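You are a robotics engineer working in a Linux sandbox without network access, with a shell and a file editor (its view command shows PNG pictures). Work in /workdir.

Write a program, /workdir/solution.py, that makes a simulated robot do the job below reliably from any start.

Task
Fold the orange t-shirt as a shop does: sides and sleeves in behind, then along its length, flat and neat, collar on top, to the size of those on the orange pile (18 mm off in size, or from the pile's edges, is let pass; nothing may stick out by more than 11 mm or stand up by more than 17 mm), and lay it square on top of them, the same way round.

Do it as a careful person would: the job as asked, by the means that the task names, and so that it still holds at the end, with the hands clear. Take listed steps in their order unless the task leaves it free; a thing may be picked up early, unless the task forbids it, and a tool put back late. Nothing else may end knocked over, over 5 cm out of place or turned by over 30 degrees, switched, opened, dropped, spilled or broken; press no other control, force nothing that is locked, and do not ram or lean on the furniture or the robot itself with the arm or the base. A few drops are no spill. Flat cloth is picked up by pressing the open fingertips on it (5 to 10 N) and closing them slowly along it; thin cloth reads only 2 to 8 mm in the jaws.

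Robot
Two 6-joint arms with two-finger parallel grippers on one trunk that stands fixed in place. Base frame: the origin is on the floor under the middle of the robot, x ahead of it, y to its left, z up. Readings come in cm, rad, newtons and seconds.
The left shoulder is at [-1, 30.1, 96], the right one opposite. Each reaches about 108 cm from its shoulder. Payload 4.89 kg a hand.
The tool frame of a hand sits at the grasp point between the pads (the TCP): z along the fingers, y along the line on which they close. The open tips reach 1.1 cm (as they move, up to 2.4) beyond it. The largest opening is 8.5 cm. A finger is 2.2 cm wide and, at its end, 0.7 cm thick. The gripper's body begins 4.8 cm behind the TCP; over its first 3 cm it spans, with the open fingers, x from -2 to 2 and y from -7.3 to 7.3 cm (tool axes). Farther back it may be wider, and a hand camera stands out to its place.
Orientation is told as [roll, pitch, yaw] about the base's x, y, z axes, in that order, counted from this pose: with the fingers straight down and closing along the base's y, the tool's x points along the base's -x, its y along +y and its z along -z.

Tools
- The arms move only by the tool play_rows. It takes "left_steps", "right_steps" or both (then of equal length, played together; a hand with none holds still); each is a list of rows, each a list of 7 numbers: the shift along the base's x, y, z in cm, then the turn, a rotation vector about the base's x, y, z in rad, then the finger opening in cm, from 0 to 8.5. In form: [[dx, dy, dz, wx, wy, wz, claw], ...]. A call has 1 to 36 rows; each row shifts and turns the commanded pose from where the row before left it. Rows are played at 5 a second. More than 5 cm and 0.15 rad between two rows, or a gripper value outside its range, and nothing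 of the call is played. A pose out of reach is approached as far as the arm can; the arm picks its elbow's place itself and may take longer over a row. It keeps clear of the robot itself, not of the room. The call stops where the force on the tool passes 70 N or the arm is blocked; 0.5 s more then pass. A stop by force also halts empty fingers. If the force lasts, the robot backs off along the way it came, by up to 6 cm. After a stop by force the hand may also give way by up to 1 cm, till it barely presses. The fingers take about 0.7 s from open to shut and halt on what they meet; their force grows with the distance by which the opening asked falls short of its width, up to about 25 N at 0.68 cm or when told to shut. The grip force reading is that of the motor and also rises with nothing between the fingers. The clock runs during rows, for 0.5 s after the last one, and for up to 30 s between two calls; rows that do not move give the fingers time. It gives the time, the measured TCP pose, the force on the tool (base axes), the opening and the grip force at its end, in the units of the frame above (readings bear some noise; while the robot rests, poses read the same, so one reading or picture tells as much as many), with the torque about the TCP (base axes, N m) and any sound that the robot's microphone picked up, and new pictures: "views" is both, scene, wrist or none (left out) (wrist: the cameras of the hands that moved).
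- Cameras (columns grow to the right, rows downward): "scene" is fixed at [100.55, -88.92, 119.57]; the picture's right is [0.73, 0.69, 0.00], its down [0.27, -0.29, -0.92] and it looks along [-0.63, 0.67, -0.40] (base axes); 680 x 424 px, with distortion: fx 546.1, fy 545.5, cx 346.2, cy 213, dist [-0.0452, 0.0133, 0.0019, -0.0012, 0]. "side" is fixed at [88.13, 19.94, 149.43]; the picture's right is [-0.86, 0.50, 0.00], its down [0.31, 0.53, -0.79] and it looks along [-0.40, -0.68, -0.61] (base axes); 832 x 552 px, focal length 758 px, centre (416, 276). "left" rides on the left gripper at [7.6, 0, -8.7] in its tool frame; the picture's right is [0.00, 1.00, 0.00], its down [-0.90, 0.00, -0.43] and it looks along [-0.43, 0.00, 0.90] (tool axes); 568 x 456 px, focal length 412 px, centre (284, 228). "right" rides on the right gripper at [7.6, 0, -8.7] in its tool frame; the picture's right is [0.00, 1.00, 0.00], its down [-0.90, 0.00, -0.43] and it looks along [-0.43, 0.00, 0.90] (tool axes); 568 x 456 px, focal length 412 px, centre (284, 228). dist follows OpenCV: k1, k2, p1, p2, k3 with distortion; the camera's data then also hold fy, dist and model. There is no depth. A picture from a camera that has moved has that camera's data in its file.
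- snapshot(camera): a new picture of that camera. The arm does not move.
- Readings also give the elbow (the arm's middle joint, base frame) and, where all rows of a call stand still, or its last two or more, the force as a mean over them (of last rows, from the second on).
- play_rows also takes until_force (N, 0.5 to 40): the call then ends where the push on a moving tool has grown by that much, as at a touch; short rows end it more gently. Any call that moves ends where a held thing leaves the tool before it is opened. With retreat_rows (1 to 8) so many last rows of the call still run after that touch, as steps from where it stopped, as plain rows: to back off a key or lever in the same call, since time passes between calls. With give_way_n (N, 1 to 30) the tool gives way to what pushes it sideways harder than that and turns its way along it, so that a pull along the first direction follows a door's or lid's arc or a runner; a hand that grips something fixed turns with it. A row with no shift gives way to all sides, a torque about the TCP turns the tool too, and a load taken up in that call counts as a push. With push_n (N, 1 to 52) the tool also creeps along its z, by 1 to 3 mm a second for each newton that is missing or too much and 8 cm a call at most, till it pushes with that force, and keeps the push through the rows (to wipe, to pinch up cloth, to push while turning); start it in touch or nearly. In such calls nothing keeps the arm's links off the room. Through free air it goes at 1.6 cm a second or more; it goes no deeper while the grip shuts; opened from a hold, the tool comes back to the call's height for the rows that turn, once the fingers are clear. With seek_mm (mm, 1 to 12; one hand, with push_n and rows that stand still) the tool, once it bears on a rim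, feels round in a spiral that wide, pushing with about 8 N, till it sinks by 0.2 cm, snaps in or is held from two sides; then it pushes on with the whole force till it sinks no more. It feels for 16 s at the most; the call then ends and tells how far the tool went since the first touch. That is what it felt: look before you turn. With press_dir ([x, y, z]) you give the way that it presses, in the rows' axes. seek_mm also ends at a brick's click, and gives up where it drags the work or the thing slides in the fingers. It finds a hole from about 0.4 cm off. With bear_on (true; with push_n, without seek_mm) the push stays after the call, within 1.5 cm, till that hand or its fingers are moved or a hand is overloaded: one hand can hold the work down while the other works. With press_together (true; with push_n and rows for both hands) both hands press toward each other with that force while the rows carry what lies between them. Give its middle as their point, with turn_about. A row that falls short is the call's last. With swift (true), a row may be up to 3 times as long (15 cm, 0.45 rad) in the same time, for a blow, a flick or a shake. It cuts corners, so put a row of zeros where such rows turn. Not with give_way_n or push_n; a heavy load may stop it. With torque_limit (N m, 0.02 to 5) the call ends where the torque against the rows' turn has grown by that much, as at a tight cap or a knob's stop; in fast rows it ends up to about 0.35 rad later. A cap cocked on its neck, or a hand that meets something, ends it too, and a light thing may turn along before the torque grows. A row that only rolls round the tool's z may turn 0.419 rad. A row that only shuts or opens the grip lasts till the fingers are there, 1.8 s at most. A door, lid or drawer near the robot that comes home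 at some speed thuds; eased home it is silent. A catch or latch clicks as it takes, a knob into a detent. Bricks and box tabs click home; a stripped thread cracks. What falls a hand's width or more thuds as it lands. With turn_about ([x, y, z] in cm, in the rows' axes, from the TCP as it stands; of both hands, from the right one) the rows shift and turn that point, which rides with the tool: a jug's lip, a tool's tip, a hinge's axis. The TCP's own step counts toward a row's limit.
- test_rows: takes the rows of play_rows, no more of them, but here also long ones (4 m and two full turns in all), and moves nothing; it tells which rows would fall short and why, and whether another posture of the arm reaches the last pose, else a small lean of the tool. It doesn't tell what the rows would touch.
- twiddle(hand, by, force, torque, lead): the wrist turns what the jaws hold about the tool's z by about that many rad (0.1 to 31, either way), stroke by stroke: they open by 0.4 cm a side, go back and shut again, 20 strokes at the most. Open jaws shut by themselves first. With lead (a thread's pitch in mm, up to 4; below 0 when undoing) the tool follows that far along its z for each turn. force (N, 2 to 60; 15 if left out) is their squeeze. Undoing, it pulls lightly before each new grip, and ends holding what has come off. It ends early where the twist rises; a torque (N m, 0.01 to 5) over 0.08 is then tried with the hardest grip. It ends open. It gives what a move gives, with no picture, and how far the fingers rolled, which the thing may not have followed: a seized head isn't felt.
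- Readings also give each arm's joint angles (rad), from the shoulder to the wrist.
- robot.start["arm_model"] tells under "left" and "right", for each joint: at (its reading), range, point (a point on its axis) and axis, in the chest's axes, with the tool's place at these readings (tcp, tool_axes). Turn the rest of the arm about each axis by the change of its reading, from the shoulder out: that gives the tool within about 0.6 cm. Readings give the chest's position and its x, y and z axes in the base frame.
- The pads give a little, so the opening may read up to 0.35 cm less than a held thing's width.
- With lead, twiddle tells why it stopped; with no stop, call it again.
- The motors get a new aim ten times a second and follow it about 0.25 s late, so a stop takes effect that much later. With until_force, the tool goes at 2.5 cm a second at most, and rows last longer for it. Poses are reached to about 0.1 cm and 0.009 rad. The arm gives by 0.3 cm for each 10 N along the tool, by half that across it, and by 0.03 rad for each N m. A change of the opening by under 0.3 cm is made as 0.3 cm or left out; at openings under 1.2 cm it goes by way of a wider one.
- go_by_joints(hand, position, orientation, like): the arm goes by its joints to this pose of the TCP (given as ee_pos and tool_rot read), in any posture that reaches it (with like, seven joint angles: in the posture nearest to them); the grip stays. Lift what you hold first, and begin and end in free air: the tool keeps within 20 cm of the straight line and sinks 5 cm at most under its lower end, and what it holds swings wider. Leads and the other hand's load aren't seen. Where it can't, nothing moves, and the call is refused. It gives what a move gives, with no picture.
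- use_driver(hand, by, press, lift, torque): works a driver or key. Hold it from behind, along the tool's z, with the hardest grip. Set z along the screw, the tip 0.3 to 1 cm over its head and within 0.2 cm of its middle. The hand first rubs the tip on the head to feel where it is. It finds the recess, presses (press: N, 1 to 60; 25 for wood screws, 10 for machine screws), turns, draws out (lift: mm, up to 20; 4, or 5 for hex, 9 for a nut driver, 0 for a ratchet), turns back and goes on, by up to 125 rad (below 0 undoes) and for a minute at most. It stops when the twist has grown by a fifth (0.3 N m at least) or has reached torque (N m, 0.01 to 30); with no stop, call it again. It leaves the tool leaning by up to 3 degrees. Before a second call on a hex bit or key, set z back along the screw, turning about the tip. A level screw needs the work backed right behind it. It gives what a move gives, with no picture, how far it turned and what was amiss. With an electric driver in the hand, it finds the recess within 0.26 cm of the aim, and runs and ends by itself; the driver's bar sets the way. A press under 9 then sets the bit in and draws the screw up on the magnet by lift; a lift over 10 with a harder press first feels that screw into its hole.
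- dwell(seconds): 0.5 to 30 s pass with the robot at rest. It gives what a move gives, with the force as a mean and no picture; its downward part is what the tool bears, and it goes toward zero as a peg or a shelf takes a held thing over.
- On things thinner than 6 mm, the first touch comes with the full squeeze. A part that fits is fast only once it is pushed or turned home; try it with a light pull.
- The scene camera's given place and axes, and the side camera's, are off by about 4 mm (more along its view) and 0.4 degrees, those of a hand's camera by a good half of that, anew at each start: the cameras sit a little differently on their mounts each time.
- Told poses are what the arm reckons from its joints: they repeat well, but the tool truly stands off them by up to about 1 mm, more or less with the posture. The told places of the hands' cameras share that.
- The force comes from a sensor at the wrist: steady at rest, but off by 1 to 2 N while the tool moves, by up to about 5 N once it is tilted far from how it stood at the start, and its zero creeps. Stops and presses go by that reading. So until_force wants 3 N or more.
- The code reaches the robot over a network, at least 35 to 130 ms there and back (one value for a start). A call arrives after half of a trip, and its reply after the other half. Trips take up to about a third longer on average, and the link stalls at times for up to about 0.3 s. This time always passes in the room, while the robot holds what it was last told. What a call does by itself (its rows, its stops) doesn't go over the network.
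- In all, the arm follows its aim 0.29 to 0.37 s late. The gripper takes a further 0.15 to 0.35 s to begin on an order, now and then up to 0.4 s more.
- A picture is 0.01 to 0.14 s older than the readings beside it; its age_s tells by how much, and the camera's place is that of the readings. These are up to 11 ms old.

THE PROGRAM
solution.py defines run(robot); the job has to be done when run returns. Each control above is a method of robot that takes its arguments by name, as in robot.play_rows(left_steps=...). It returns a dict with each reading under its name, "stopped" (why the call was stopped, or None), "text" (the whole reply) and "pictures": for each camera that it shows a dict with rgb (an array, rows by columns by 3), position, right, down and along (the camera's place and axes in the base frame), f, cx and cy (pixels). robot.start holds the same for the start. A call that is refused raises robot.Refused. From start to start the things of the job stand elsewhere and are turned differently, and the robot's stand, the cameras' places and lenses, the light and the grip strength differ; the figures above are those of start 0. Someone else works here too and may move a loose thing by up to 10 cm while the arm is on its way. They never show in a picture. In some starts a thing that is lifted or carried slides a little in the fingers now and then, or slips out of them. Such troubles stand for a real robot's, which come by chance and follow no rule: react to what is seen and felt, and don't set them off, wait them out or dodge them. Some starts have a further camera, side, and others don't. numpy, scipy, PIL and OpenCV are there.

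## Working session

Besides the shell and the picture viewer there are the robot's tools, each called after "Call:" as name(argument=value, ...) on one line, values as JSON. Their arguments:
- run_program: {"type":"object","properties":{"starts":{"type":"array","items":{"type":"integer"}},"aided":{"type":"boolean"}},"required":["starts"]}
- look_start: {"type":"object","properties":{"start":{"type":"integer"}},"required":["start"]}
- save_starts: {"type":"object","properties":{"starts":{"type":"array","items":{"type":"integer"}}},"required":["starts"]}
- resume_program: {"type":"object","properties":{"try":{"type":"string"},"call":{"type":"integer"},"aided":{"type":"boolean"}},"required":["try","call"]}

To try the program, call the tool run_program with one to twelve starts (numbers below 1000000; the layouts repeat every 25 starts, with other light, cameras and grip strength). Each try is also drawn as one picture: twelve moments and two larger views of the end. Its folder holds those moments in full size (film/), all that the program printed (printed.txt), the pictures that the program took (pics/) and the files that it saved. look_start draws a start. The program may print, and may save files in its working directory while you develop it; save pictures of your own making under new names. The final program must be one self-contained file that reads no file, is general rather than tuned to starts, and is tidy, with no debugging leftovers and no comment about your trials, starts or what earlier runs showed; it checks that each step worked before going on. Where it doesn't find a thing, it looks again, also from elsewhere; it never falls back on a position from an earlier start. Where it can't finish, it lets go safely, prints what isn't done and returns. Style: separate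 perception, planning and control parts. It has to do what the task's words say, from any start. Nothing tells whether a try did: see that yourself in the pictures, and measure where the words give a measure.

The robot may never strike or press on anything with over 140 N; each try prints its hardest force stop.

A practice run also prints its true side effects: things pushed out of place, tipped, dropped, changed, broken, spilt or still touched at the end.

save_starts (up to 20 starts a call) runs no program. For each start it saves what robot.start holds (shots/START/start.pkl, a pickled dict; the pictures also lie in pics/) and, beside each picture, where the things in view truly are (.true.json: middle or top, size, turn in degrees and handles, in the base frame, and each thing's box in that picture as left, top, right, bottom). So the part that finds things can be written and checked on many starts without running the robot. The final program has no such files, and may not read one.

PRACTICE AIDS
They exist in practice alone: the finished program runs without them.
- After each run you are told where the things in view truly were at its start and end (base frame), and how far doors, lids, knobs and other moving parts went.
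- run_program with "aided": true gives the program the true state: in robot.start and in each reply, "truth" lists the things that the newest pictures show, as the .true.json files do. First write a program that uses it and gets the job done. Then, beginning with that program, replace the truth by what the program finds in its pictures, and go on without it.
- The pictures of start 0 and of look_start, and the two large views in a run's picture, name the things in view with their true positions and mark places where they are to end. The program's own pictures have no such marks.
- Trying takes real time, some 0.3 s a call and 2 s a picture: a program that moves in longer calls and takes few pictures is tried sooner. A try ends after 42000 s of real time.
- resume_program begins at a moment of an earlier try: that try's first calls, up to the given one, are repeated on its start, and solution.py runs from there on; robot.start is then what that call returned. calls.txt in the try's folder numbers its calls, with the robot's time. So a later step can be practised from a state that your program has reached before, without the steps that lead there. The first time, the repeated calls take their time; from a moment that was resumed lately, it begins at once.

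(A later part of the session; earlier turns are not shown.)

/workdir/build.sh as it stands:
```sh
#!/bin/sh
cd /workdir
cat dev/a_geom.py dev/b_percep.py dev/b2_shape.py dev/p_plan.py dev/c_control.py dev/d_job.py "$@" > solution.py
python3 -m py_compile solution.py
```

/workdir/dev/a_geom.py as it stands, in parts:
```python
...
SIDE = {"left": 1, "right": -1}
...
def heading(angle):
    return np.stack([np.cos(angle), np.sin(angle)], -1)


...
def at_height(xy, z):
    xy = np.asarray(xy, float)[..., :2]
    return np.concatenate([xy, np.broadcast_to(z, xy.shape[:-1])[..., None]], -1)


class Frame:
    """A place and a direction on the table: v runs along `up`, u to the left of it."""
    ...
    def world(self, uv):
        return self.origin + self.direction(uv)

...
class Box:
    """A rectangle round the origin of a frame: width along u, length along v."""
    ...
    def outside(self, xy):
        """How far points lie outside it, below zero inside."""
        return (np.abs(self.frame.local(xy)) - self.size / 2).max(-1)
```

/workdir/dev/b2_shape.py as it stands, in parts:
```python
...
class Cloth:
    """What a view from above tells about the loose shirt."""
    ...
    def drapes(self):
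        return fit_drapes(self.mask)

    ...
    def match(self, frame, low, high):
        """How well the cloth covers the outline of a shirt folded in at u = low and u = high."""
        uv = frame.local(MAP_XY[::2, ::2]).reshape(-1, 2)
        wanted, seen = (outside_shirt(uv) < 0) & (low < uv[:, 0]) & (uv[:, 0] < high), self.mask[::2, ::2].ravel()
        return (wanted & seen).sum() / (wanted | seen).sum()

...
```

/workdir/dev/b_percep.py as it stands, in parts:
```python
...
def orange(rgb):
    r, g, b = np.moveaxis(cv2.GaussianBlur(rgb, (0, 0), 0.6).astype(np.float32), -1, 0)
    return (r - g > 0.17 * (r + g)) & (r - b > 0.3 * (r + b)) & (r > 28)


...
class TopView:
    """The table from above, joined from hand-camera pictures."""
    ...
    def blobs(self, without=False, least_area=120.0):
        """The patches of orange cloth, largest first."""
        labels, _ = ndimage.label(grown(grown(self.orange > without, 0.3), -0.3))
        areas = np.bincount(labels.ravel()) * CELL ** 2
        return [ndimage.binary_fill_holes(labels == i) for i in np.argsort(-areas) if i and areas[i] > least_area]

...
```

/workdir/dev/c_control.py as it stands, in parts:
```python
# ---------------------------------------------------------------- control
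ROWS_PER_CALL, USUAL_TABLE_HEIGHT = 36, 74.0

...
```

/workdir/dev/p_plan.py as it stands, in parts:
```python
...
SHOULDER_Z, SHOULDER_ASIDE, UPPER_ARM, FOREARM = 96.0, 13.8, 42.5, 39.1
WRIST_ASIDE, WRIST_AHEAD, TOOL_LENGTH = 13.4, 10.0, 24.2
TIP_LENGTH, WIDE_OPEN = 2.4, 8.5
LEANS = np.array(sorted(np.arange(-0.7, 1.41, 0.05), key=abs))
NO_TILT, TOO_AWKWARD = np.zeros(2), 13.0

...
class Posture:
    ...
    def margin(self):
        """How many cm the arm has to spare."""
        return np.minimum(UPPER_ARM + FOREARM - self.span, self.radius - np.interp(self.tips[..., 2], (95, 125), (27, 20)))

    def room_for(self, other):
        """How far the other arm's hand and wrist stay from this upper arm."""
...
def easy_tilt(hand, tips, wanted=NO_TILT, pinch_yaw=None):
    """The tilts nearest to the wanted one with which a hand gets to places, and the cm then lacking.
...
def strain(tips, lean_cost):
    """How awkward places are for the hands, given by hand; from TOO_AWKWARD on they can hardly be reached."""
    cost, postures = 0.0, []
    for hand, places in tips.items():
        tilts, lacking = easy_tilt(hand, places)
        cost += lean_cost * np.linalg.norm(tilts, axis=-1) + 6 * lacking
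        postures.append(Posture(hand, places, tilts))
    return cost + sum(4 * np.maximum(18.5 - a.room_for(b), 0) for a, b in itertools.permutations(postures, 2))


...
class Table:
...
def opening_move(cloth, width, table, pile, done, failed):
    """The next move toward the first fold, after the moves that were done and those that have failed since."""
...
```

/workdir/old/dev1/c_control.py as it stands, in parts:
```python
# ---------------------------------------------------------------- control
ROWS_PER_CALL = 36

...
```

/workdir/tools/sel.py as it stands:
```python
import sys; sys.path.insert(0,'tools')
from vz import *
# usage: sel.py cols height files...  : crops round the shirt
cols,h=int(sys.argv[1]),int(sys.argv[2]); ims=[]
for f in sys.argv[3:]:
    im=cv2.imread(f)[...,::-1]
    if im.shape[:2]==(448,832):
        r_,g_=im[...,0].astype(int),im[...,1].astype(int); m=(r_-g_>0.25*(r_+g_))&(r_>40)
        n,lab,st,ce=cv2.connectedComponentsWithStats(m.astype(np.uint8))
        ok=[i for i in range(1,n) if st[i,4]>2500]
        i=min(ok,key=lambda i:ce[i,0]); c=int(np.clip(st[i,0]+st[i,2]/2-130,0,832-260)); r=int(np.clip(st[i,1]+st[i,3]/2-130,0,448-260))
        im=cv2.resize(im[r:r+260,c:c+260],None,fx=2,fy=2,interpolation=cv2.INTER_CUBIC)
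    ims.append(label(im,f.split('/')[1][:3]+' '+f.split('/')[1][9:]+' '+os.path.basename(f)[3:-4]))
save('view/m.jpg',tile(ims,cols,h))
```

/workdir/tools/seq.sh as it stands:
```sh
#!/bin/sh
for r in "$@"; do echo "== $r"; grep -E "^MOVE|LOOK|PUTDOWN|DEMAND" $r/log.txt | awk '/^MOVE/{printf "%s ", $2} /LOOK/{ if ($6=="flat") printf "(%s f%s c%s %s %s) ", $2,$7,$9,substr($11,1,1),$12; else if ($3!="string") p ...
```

```bash
cd /workdir && sh tools/seq.sh runs/037_start187 runs/037_start181; grep "^MOVE" runs/037_start187/log.txt | sed -n 9,27p | cut -c1-170; python3 tools/sel.py 6 300 $(ls runs/037_start187/top*.png | sed -n 11,28p)
```

```text
== runs/037_start187
(1) string ends (3 f0.596 c0.785 N ) string ends (5 f0.673 c0.902 N ) side (6 f0.959 c0.96 T FLAT) crease (7) side (8) length (9) !PUT[] (10) string string ends (13 f0.6 c0.861 N ) hem (14 f0.703 c0.858 N ) cuffs (15 f0.636 c0.872 N ) hem (16 f0.662 c0.866 N ) side (17 f0.699 c0.884 N ) hem (18 f0.724 c0.826 N ) string ends (20 f0.641 c0.879 N ) cuffs (21 f0.77 c0.955 N ) side (22 f0.761 c0.932 N ) side (23 f0.904 c0.947 T ) cuffs (24 f0.755 c0.943 N ) !PUT[] (25 f0.755 c0.943 N ) hem (26 f0.836 c0.9 T FLAT) crease (27) !PUT[] 
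== runs/037_start181
(1) string ends (3 f0.679 c0.9 N ) hem !PUT[shirt] (4 f0.571 c0.719 N ) string ends (6 f0.779 c0.943 N ) cuffs (7 f0.77 c0.95 N ) hem (8 f0.92 c0.92 F FLAT) cuffs (9 f0.706 c0.911 N ) hem (10 f0.863 c0.924 F ) side !PUT[in] (11 f0.817 c0.915 T ) cuffs (12 f0.755 c0.919 N ) hem (13 f0.919 c0.925 T FLAT) crease (14) side (15) length !PUT[pinch] (16) length (17) !PUT[] (18) string ends (20 f0.777 c0.913 N ) cuffs (21 f0.762 c0.946 N ) hem (22 f0.875 c0.911 F ) hem (23 f0.923 c0.941 T FLAT) crease (24) side (25) !PUT[] (26) cuffs (27 f0.608 c0.839 N ) hem (28 f0.836 c0.901 T ) hem (29 f0.914 c0.933 T FLAT) crease (30) side (31) !PUT[] 
MOVE string {'left': ([62.0, 13.8], [68.0, 13.5, 75.3])} way [ 0. -1.] slack 0.0
MOVE string {'left': ([74.1, 38.0], [68.0, 13.5, 75.3])} way [ 0. -1.] slack 0.0
MOVE ends {'left': ([69.8, 55.0], [91.9, 59.4, 75.3]), 'right': ([67.9, 10.1], [84.1, 15.6, 75.3])} way [ 0.98 -0.17] slack 11.5
MOVE hem {'left': ([68.1, 25.3], [98.6, 35.3, 75.3]), 'right': ([87.6, 13.0], [87.4, 15.8, 75.3])} way [ 0.87 -0.5 ] slack 8.9
MOVE cuffs {'left': ([55.4, 42.5], [91.8, 58.8, 75.3]), 'right': ([87.6, 13.0], [84.2, 16.3, 75.3])} way [ 0.98 -0.17] slack 7.3
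MOVE hem {'left': ([65.4, 27.2], [97.4, 33.5, 75.3]), 'right': ([84.6, 14.9], [93.6, 11.6, 75.3])} way [ 0.98 -0.17] slack 9.2
MOVE side {'left': ([58.5, 34.6], [77.4, 65.4, 75.3]), 'right': ([77.4, 14.1], [53.6, 51.7, 75.3])} way [-0.5   0.87] slack 5.4
MOVE hem {'left': ([51.1, 49.8], [99.9, 37.5, 75.3]), 'right': ([64.8, 25.2], [86.1, 13.6, 75.3])} way [ 0.87 -0.5 ] slack 3.8
MOVE string {'left': ([58.1, 46.1], [68.0, 13.5, 75.3])} way [ 0. -1.] slack 0.0
MOVE ends {'left': ([67.9, 54.9], [91.6, 58.1, 75.3]), 'right': ([67.9, 12.7], [84.4, 17.0, 75.3])} way [ 0.98 -0.17] slack 14.3
MOVE cuffs {'left': ([70.1, 56.2], [99.0, 50.6, 75.3]), 'right': ([87.6, 15.3], [77.0, 12.5, 75.3])} way [ 0.87 -0.5 ] slack 6.5
MOVE side {'left': ([55.0, 29.8], [103.1, 39.4, 75.3]), 'right': ([75.1, 7.5], [92.9, 11.6, 75.3])} way [ 0.94 -0.34] slack 3.2
MOVE side {'left': ([77.2, 56.6], [103.8, 41.4, 75.3]), 'right': ([53.8, 31.5], [92.2, 9.7, 75.3])} way [ 0.94 -0.34] slack 0.5
MOVE cuffs {'left': ([54.2, 32.8], [84.1, 59.5, 75.3]), 'right': ([92.7, 9.4], [91.9, 15.5, 75.3])} way [0.98 0.17] slack 5.8
MOVE hem {'left': ([56.9, 45.3], [100.3, 38.2, 75.3]), 'right': ([62.8, 16.0], [85.7, 12.8, 75.3])} way [ 0.87 -0.5 ] slack 2.1
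MOVE crease {'left': ([57.7, 32.4], [81.9, 48.4, 75.3]), 'right': ([90.2, 16.0], [94.1, 14.7, 75.3])} way [0.94 0.34] slack 2.5
```

View /workdir/view/m.jpg

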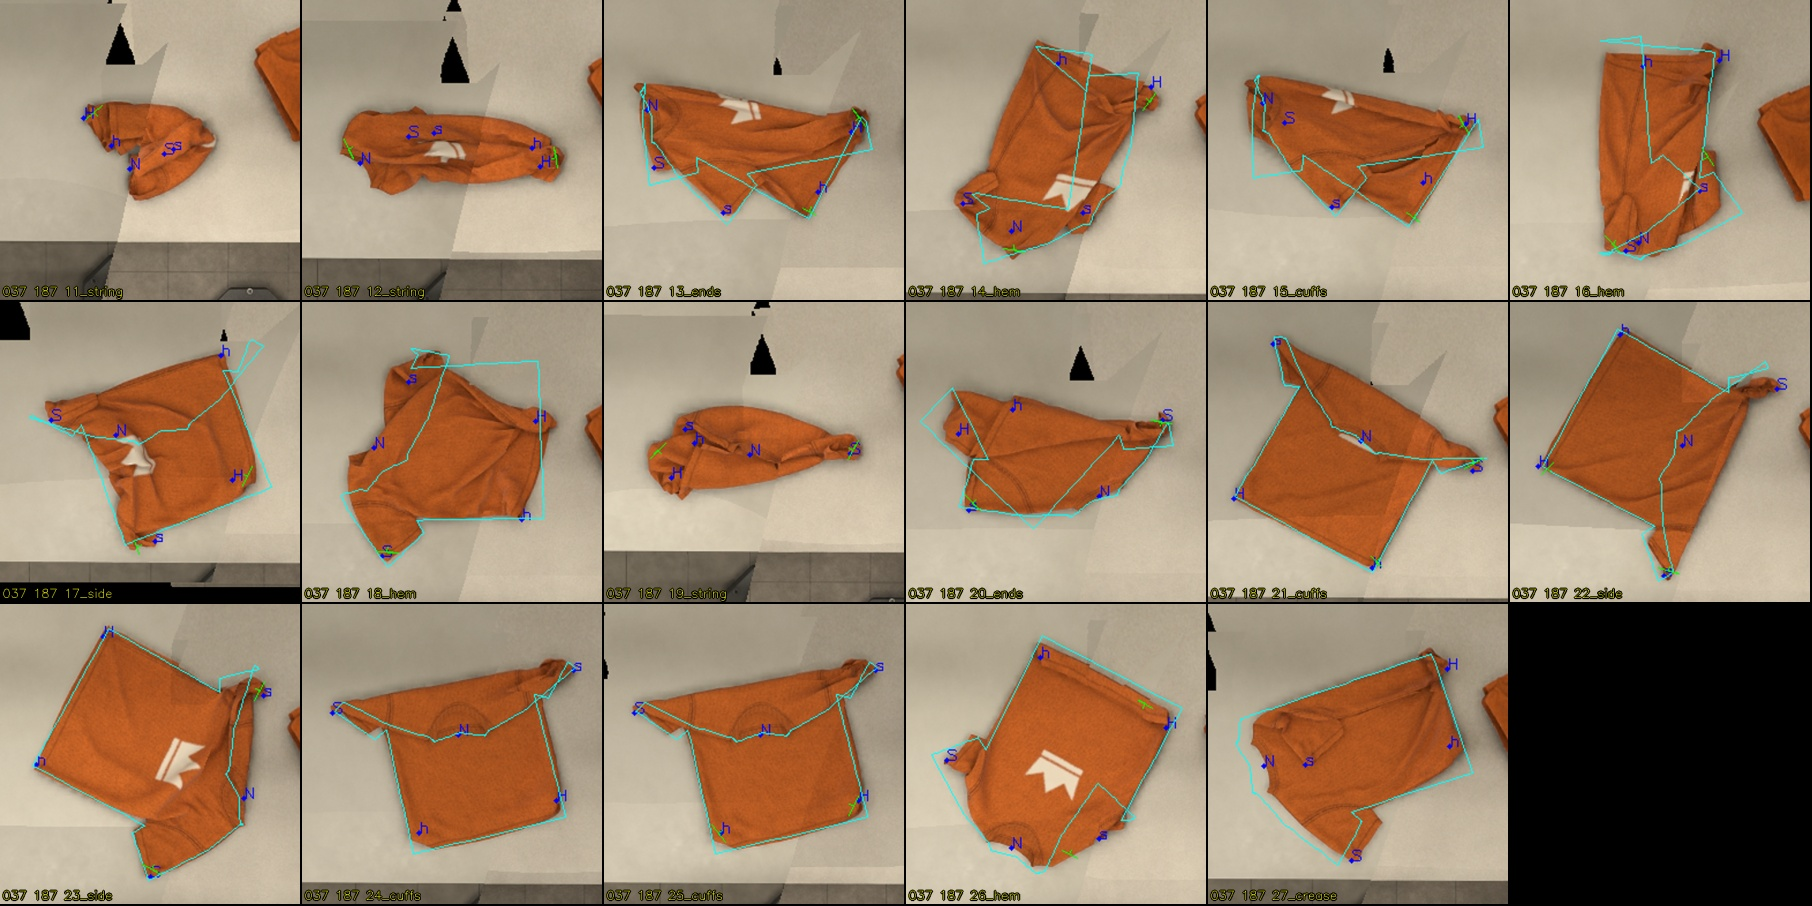

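```bash
cd /workdir && cat /tmp/sub.py; cat > tools/offline.py <<'EOF'
import sys,re,glob,types; sys.path.insert(0,'/workdir')
import numpy as np, cv2, solution as S
def load(run,k):
    f=glob.glob(f'{run}/raw{k:02d}_*.png')[0]; rgb=np.ascontiguousarray(cv2.imread(f)[...,::-1])
    v=S.TopView.__new__(S.TopView); v.rgb=rgb; v.seen=rgb.any(-1); v.orange=S.orange(rgb)&v.seen; v.pale=v.seen&(rgb[...,2]>0.6*rgb[...,0])
    l=[l for l in open(run+'/log.txt') if l.startswith('  PILE True')][0]
    m=re.match(r'\s+PILE True \[\s*([-\d.]+)\s+([-\d.]+)\s*\] ([-\d.]+) \[\s*([-\d.]+)\s+([-\d.]+)\s*\]',l)
    pile=S.Box(S.Frame((float(m[1]),float(m[2])),S.heading(np.radians(float(m[3])+90))),np.array([float(m[4]),float(m[5])]))
    table=S.Table(*[float(x) for x in re.findall(r'=(?:np.float64\()?([-\d.]+)',l)])
    return S.Cloth(v,v.blobs(pile.outside(S.MAP_XY)<3)[0]),table,pile
EOF
cat > /tmp/t1.py <<'EOF'
import sys; sys.path.insert(0,'/workdir/tools')
from offline import *
hm=S.hanging_move
def spy(name,grasps,middle,hang,lay,table):
    mv=hm(name,grasps,middle,hang,lay,table)
    if name!='crease':
        tips = {hand: np.array([S.at_height(g.xy, table.z), *(tip for tip, _ in mv.lift.get(hand, []) + mv.lay[hand])]) for hand, g in mv.grasps.items()}
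        print('  ',name,{h:g.xy.round() for h,g in grasps.items()},'end',lay.end,lay.drag.round(2),'cost',round(lay.cost,1),'strain',S.strain(tips,0).round())
    return mv
S.hanging_move=spy
for k in map(int,sys.argv[2:]):
    c,t,p=load('runs/'+sys.argv[1],k); print(k,t,[round(d.match,3) for d in [c.drapes[0],*c.drapes[1]]])
    m=S.opening_move(c,20.5,t,p,[],[]); print('->',m.name)
EOF
python3 /tmp/t1.py 037_start187 21 22 23 24
```

```text
def sub(f,*pairs):
    s=open(f).read()
    for a,b in zip(pairs[::2],pairs[1::2]):
        assert a in s,(f,a); s=s.replace(a,b)
    open(f,'w').write(s)
21 Table(z=74.03988526743468, near=45.5, far=117.25, left=79.5) [np.float64(0.77), np.float64(0.955), np.float64(0.841), np.float64(0.841), np.float64(0.827), np.float64(0.8), np.float64(0.794)]
   hem {'left': array([68., 57.]), 'right': array([55., 30.])} end [93.  25.5] [ 0.87 -0.5 ] cost 21.0 strain [0. 0. 0. 0. 0. 0. 0. 0. 0. 0. 0.]
-> hem
22 Table(z=74.03988526743468, near=45.5, far=117.25, left=79.5) [np.float64(0.761), np.float64(0.932), np.float64(0.844), np.float64(0.841), np.float64(0.83), np.float64(0.814), np.float64(0.796)]
   side {'left': array([77., 57.]), 'right': array([54., 32.])} end [65.5 58.5] [-0.5   0.87] cost 20.0 strain [0. 0. 0. 0. 0. 0. 0. 0. 4. 0. 0.]
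-> side
23 Table(z=74.03988526743468, near=45.5, far=117.25, left=79.5) [np.float64(0.904), np.float64(0.947), np.float64(0.909), np.float64(0.843), np.float64(0.84), np.float64(0.84), np.float64(0.794)]
   side {'left': array([76., 55.]), 'right': array([54., 33.])} end [65.5 58.5] [-0.5   0.87] cost 20.0 strain [0. 0. 0. 0. 0. 0. 0. 0. 0. 0. 0.]
-> side
24 Table(z=74.03988526743468, near=45.5, far=117.25, left=79.5) [np.float64(0.755), np.float64(0.943), np.float64(0.94), np.float64(0.831), np.float64(0.816), np.float64(0.792), np.float64(0.791)]
   hem {'left': array([57., 45.]), 'right': array([62., 16.])} end [93.  25.5] [ 0.87 -0.5 ] cost 21.0 strain [0. 0. 0. 0. 0. 0. 0. 0. 0. 0. 0.]
-> hem
```

```bash
cd /workdir && cp -r dev old/dev_037 && cat > /tmp/e1.py <<'EOF'
import sys; sys.path.insert(0,'/tmp'); from sub import sub
sub('dev/p_plan.py',
'''TIP_LENGTH, WIDE_OPEN = 2.4, 8.5
''','''TIP_LENGTH, WIDE_OPEN = 2.4, 8.5
USUAL_TABLE_HEIGHT, FOREARM_CLEARANCE = 74.0, 12.5
''',
'''        """How many cm the arm has to spare."""
        return np.minimum(UPPER_ARM + FOREARM - self.span, self.radius - np.interp(self.tips[..., 2], (95, 125), (27, 20)))
''','''        """How many cm the arm has to spare; far below zero where its forearm would come near the table."""
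        spare = np.minimum(UPPER_ARM + FOREARM - self.span, self.radius - np.interp(self.tips[..., 2], (95, 125), (27, 20)))
        return spare - 100 * (SHOULDER_Z + self.joint[..., 2] < USUAL_TABLE_HEIGHT + FOREARM_CLEARANCE)
''',
'''    return cost + sum(4 * np.maximum(18.5 - a.room_for(b), 0) for a, b in itertools.permutations(postures, 2))
''','''    return cost + sum(4 * np.maximum(18.5 - a.room_for(b), 0) for a, b in itertools.permutations(postures, 2))
''')
sub('dev/c_control.py','ROWS_PER_CALL, USUAL_TABLE_HEIGHT = 36, 74.0','ROWS_PER_CALL = 36')
EOF
python3 /tmp/e1.py && ./build.sh && cat > /tmp/t2.py <<'EOF'
import sys; sys.path.insert(0,'/workdir')
import numpy as np, solution as S
def st(c,yaw,D=0):
    f=S.Frame(c,S.heading(np.radians(yaw+90))); f=S.Frame(f.world((D,0)),f.up)
    tips={h:np.array([S.at_height(f.world((S.SIDE[h]*7.7,8)),80.3),S.at_height(f.world((S.SIDE[h]*7.7,-11)),100)]) for h in S.HANDS}
    t,l=S.easy_tilt('left',tips['left'])
    return f.origin.round(),S.strain(tips,0).round(1),np.linalg.norm(t,axis=-1).round(2),l.round(1)
for k,c,y in [(6,(82.6,-29.9),-84),(12,(80.7,-10.3),-65),(17,(64.8,-41.2),-113),(21,(65.4,-46),-98),(22,(62.5,-41.4),-109),(23,(64.7,-45.4),-71),(15,(50.7,-39.7),-87)]: print(k,*st(c,y))
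for D in range(24,52,3): print(0,D,*st((76,-80),-77,D))
EOF
python3 /tmp/t2.py; grep -E "PILE|^MOVE (crease|length|side f)|LOCATE|BOX" runs/036_start150/log.txt | cut -c1-220
```

```text
6 [ 83. -30.] [0. 0.] [0.7 0.3] [0. 0.]
12 [ 81. -10.] [0. 0.] [0. 0.] [0. 0.]
17 [ 65. -41.] [0. 0.] [0.7  0.15] [0. 0.]
21 [ 65. -46.] [0. 0.] [0.8 0.3] [0. 0.]
22 [ 62. -41.] [0. 0.] [0.6 0.1] [0. 0.]
23 [ 65. -45.] [0. 0.] [0.45 0.4 ] [0. 0.]
15 [ 51. -40.] [0. 0.] [0.05 0.  ] [0. 0.]
0 24 [ 71. -57.] [37.3  0. ] [0.95 0.95] [6.2 0. ]
0 27 [ 70. -54.] [21.  0.] [0.95 0.75] [3.5 0. ]
0 30 [ 69. -51.] [4.7 0. ] [0.95 0.65] [0.8 0. ]
0 33 [ 69. -48.] [0. 0.] [0.75 0.5 ] [0. 0.]
0 36 [ 68. -45.] [0. 0.] [0.6 0.4] [0. 0.]
0 39 [ 67. -42.] [0. 0.] [0.45 0.3 ] [0. 0.]
0 42 [ 67. -39.] [0. 0.] [0.35 0.2 ] [0. 0.]
0 45 [ 66. -36.] [0. 0.] [0.25 0.1 ] [0. 0.]
0 48 [ 65. -33.] [0. 0.] [0.15 0.  ] [0. 0.]
0 51 [ 65. -30.] [0. 0.] [0.05 0.  ] [0. 0.]
  TRUEPILE [([75.8, -79.5], -78.0), ([76.9, -78.3], -80.0)]
  PILE True [ 75.3 -80.3] -77.7 [20.8 23.1] top 78.12 Table(z=np.float64(74.04988526743469), near=np.float64(45.5), far=np.float64(116.0), left=np.float64(20.25))
MOVE crease {'left': ([89.9, 11.0], [96.9, -4.2, 75.3]), 'right': ([52.5, -9.2], [79.1, -42.3, 75.3])} way [ 0.91 -0.42] slack 2.5
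  LOCATE [90.8  1.4] -115.9 match 0.893
MOVE side fold {'left': ([75.6, 6.4], [85.8, 1.4, 75.5]), 'right': ([53.8, -21.1], [77.6, -32.7, 75.5])} way [ 0.9  -0.44] slack 0.0
  LOCATE [90.4  1.6] -115.2 match 0.929
MOVE length fold {'left': ([64.0, -35.0], [81.4, 2.0, 76.2]), 'right': ([78.4, -41.9], [95.9, -4.8, 76.2])} way [0.43 0.9 ] slack 0.0
MOVE crease {'left': ([94.4, 8.1], [97.8, -3.2, 75.3]), 'right': ([55.1, 2.0], [78.2, -37.3, 75.3])} way [ 0.87 -0.5 ] slack 2.5
  LOCATE [91.3  2.4] -120.8 match 0.871
```

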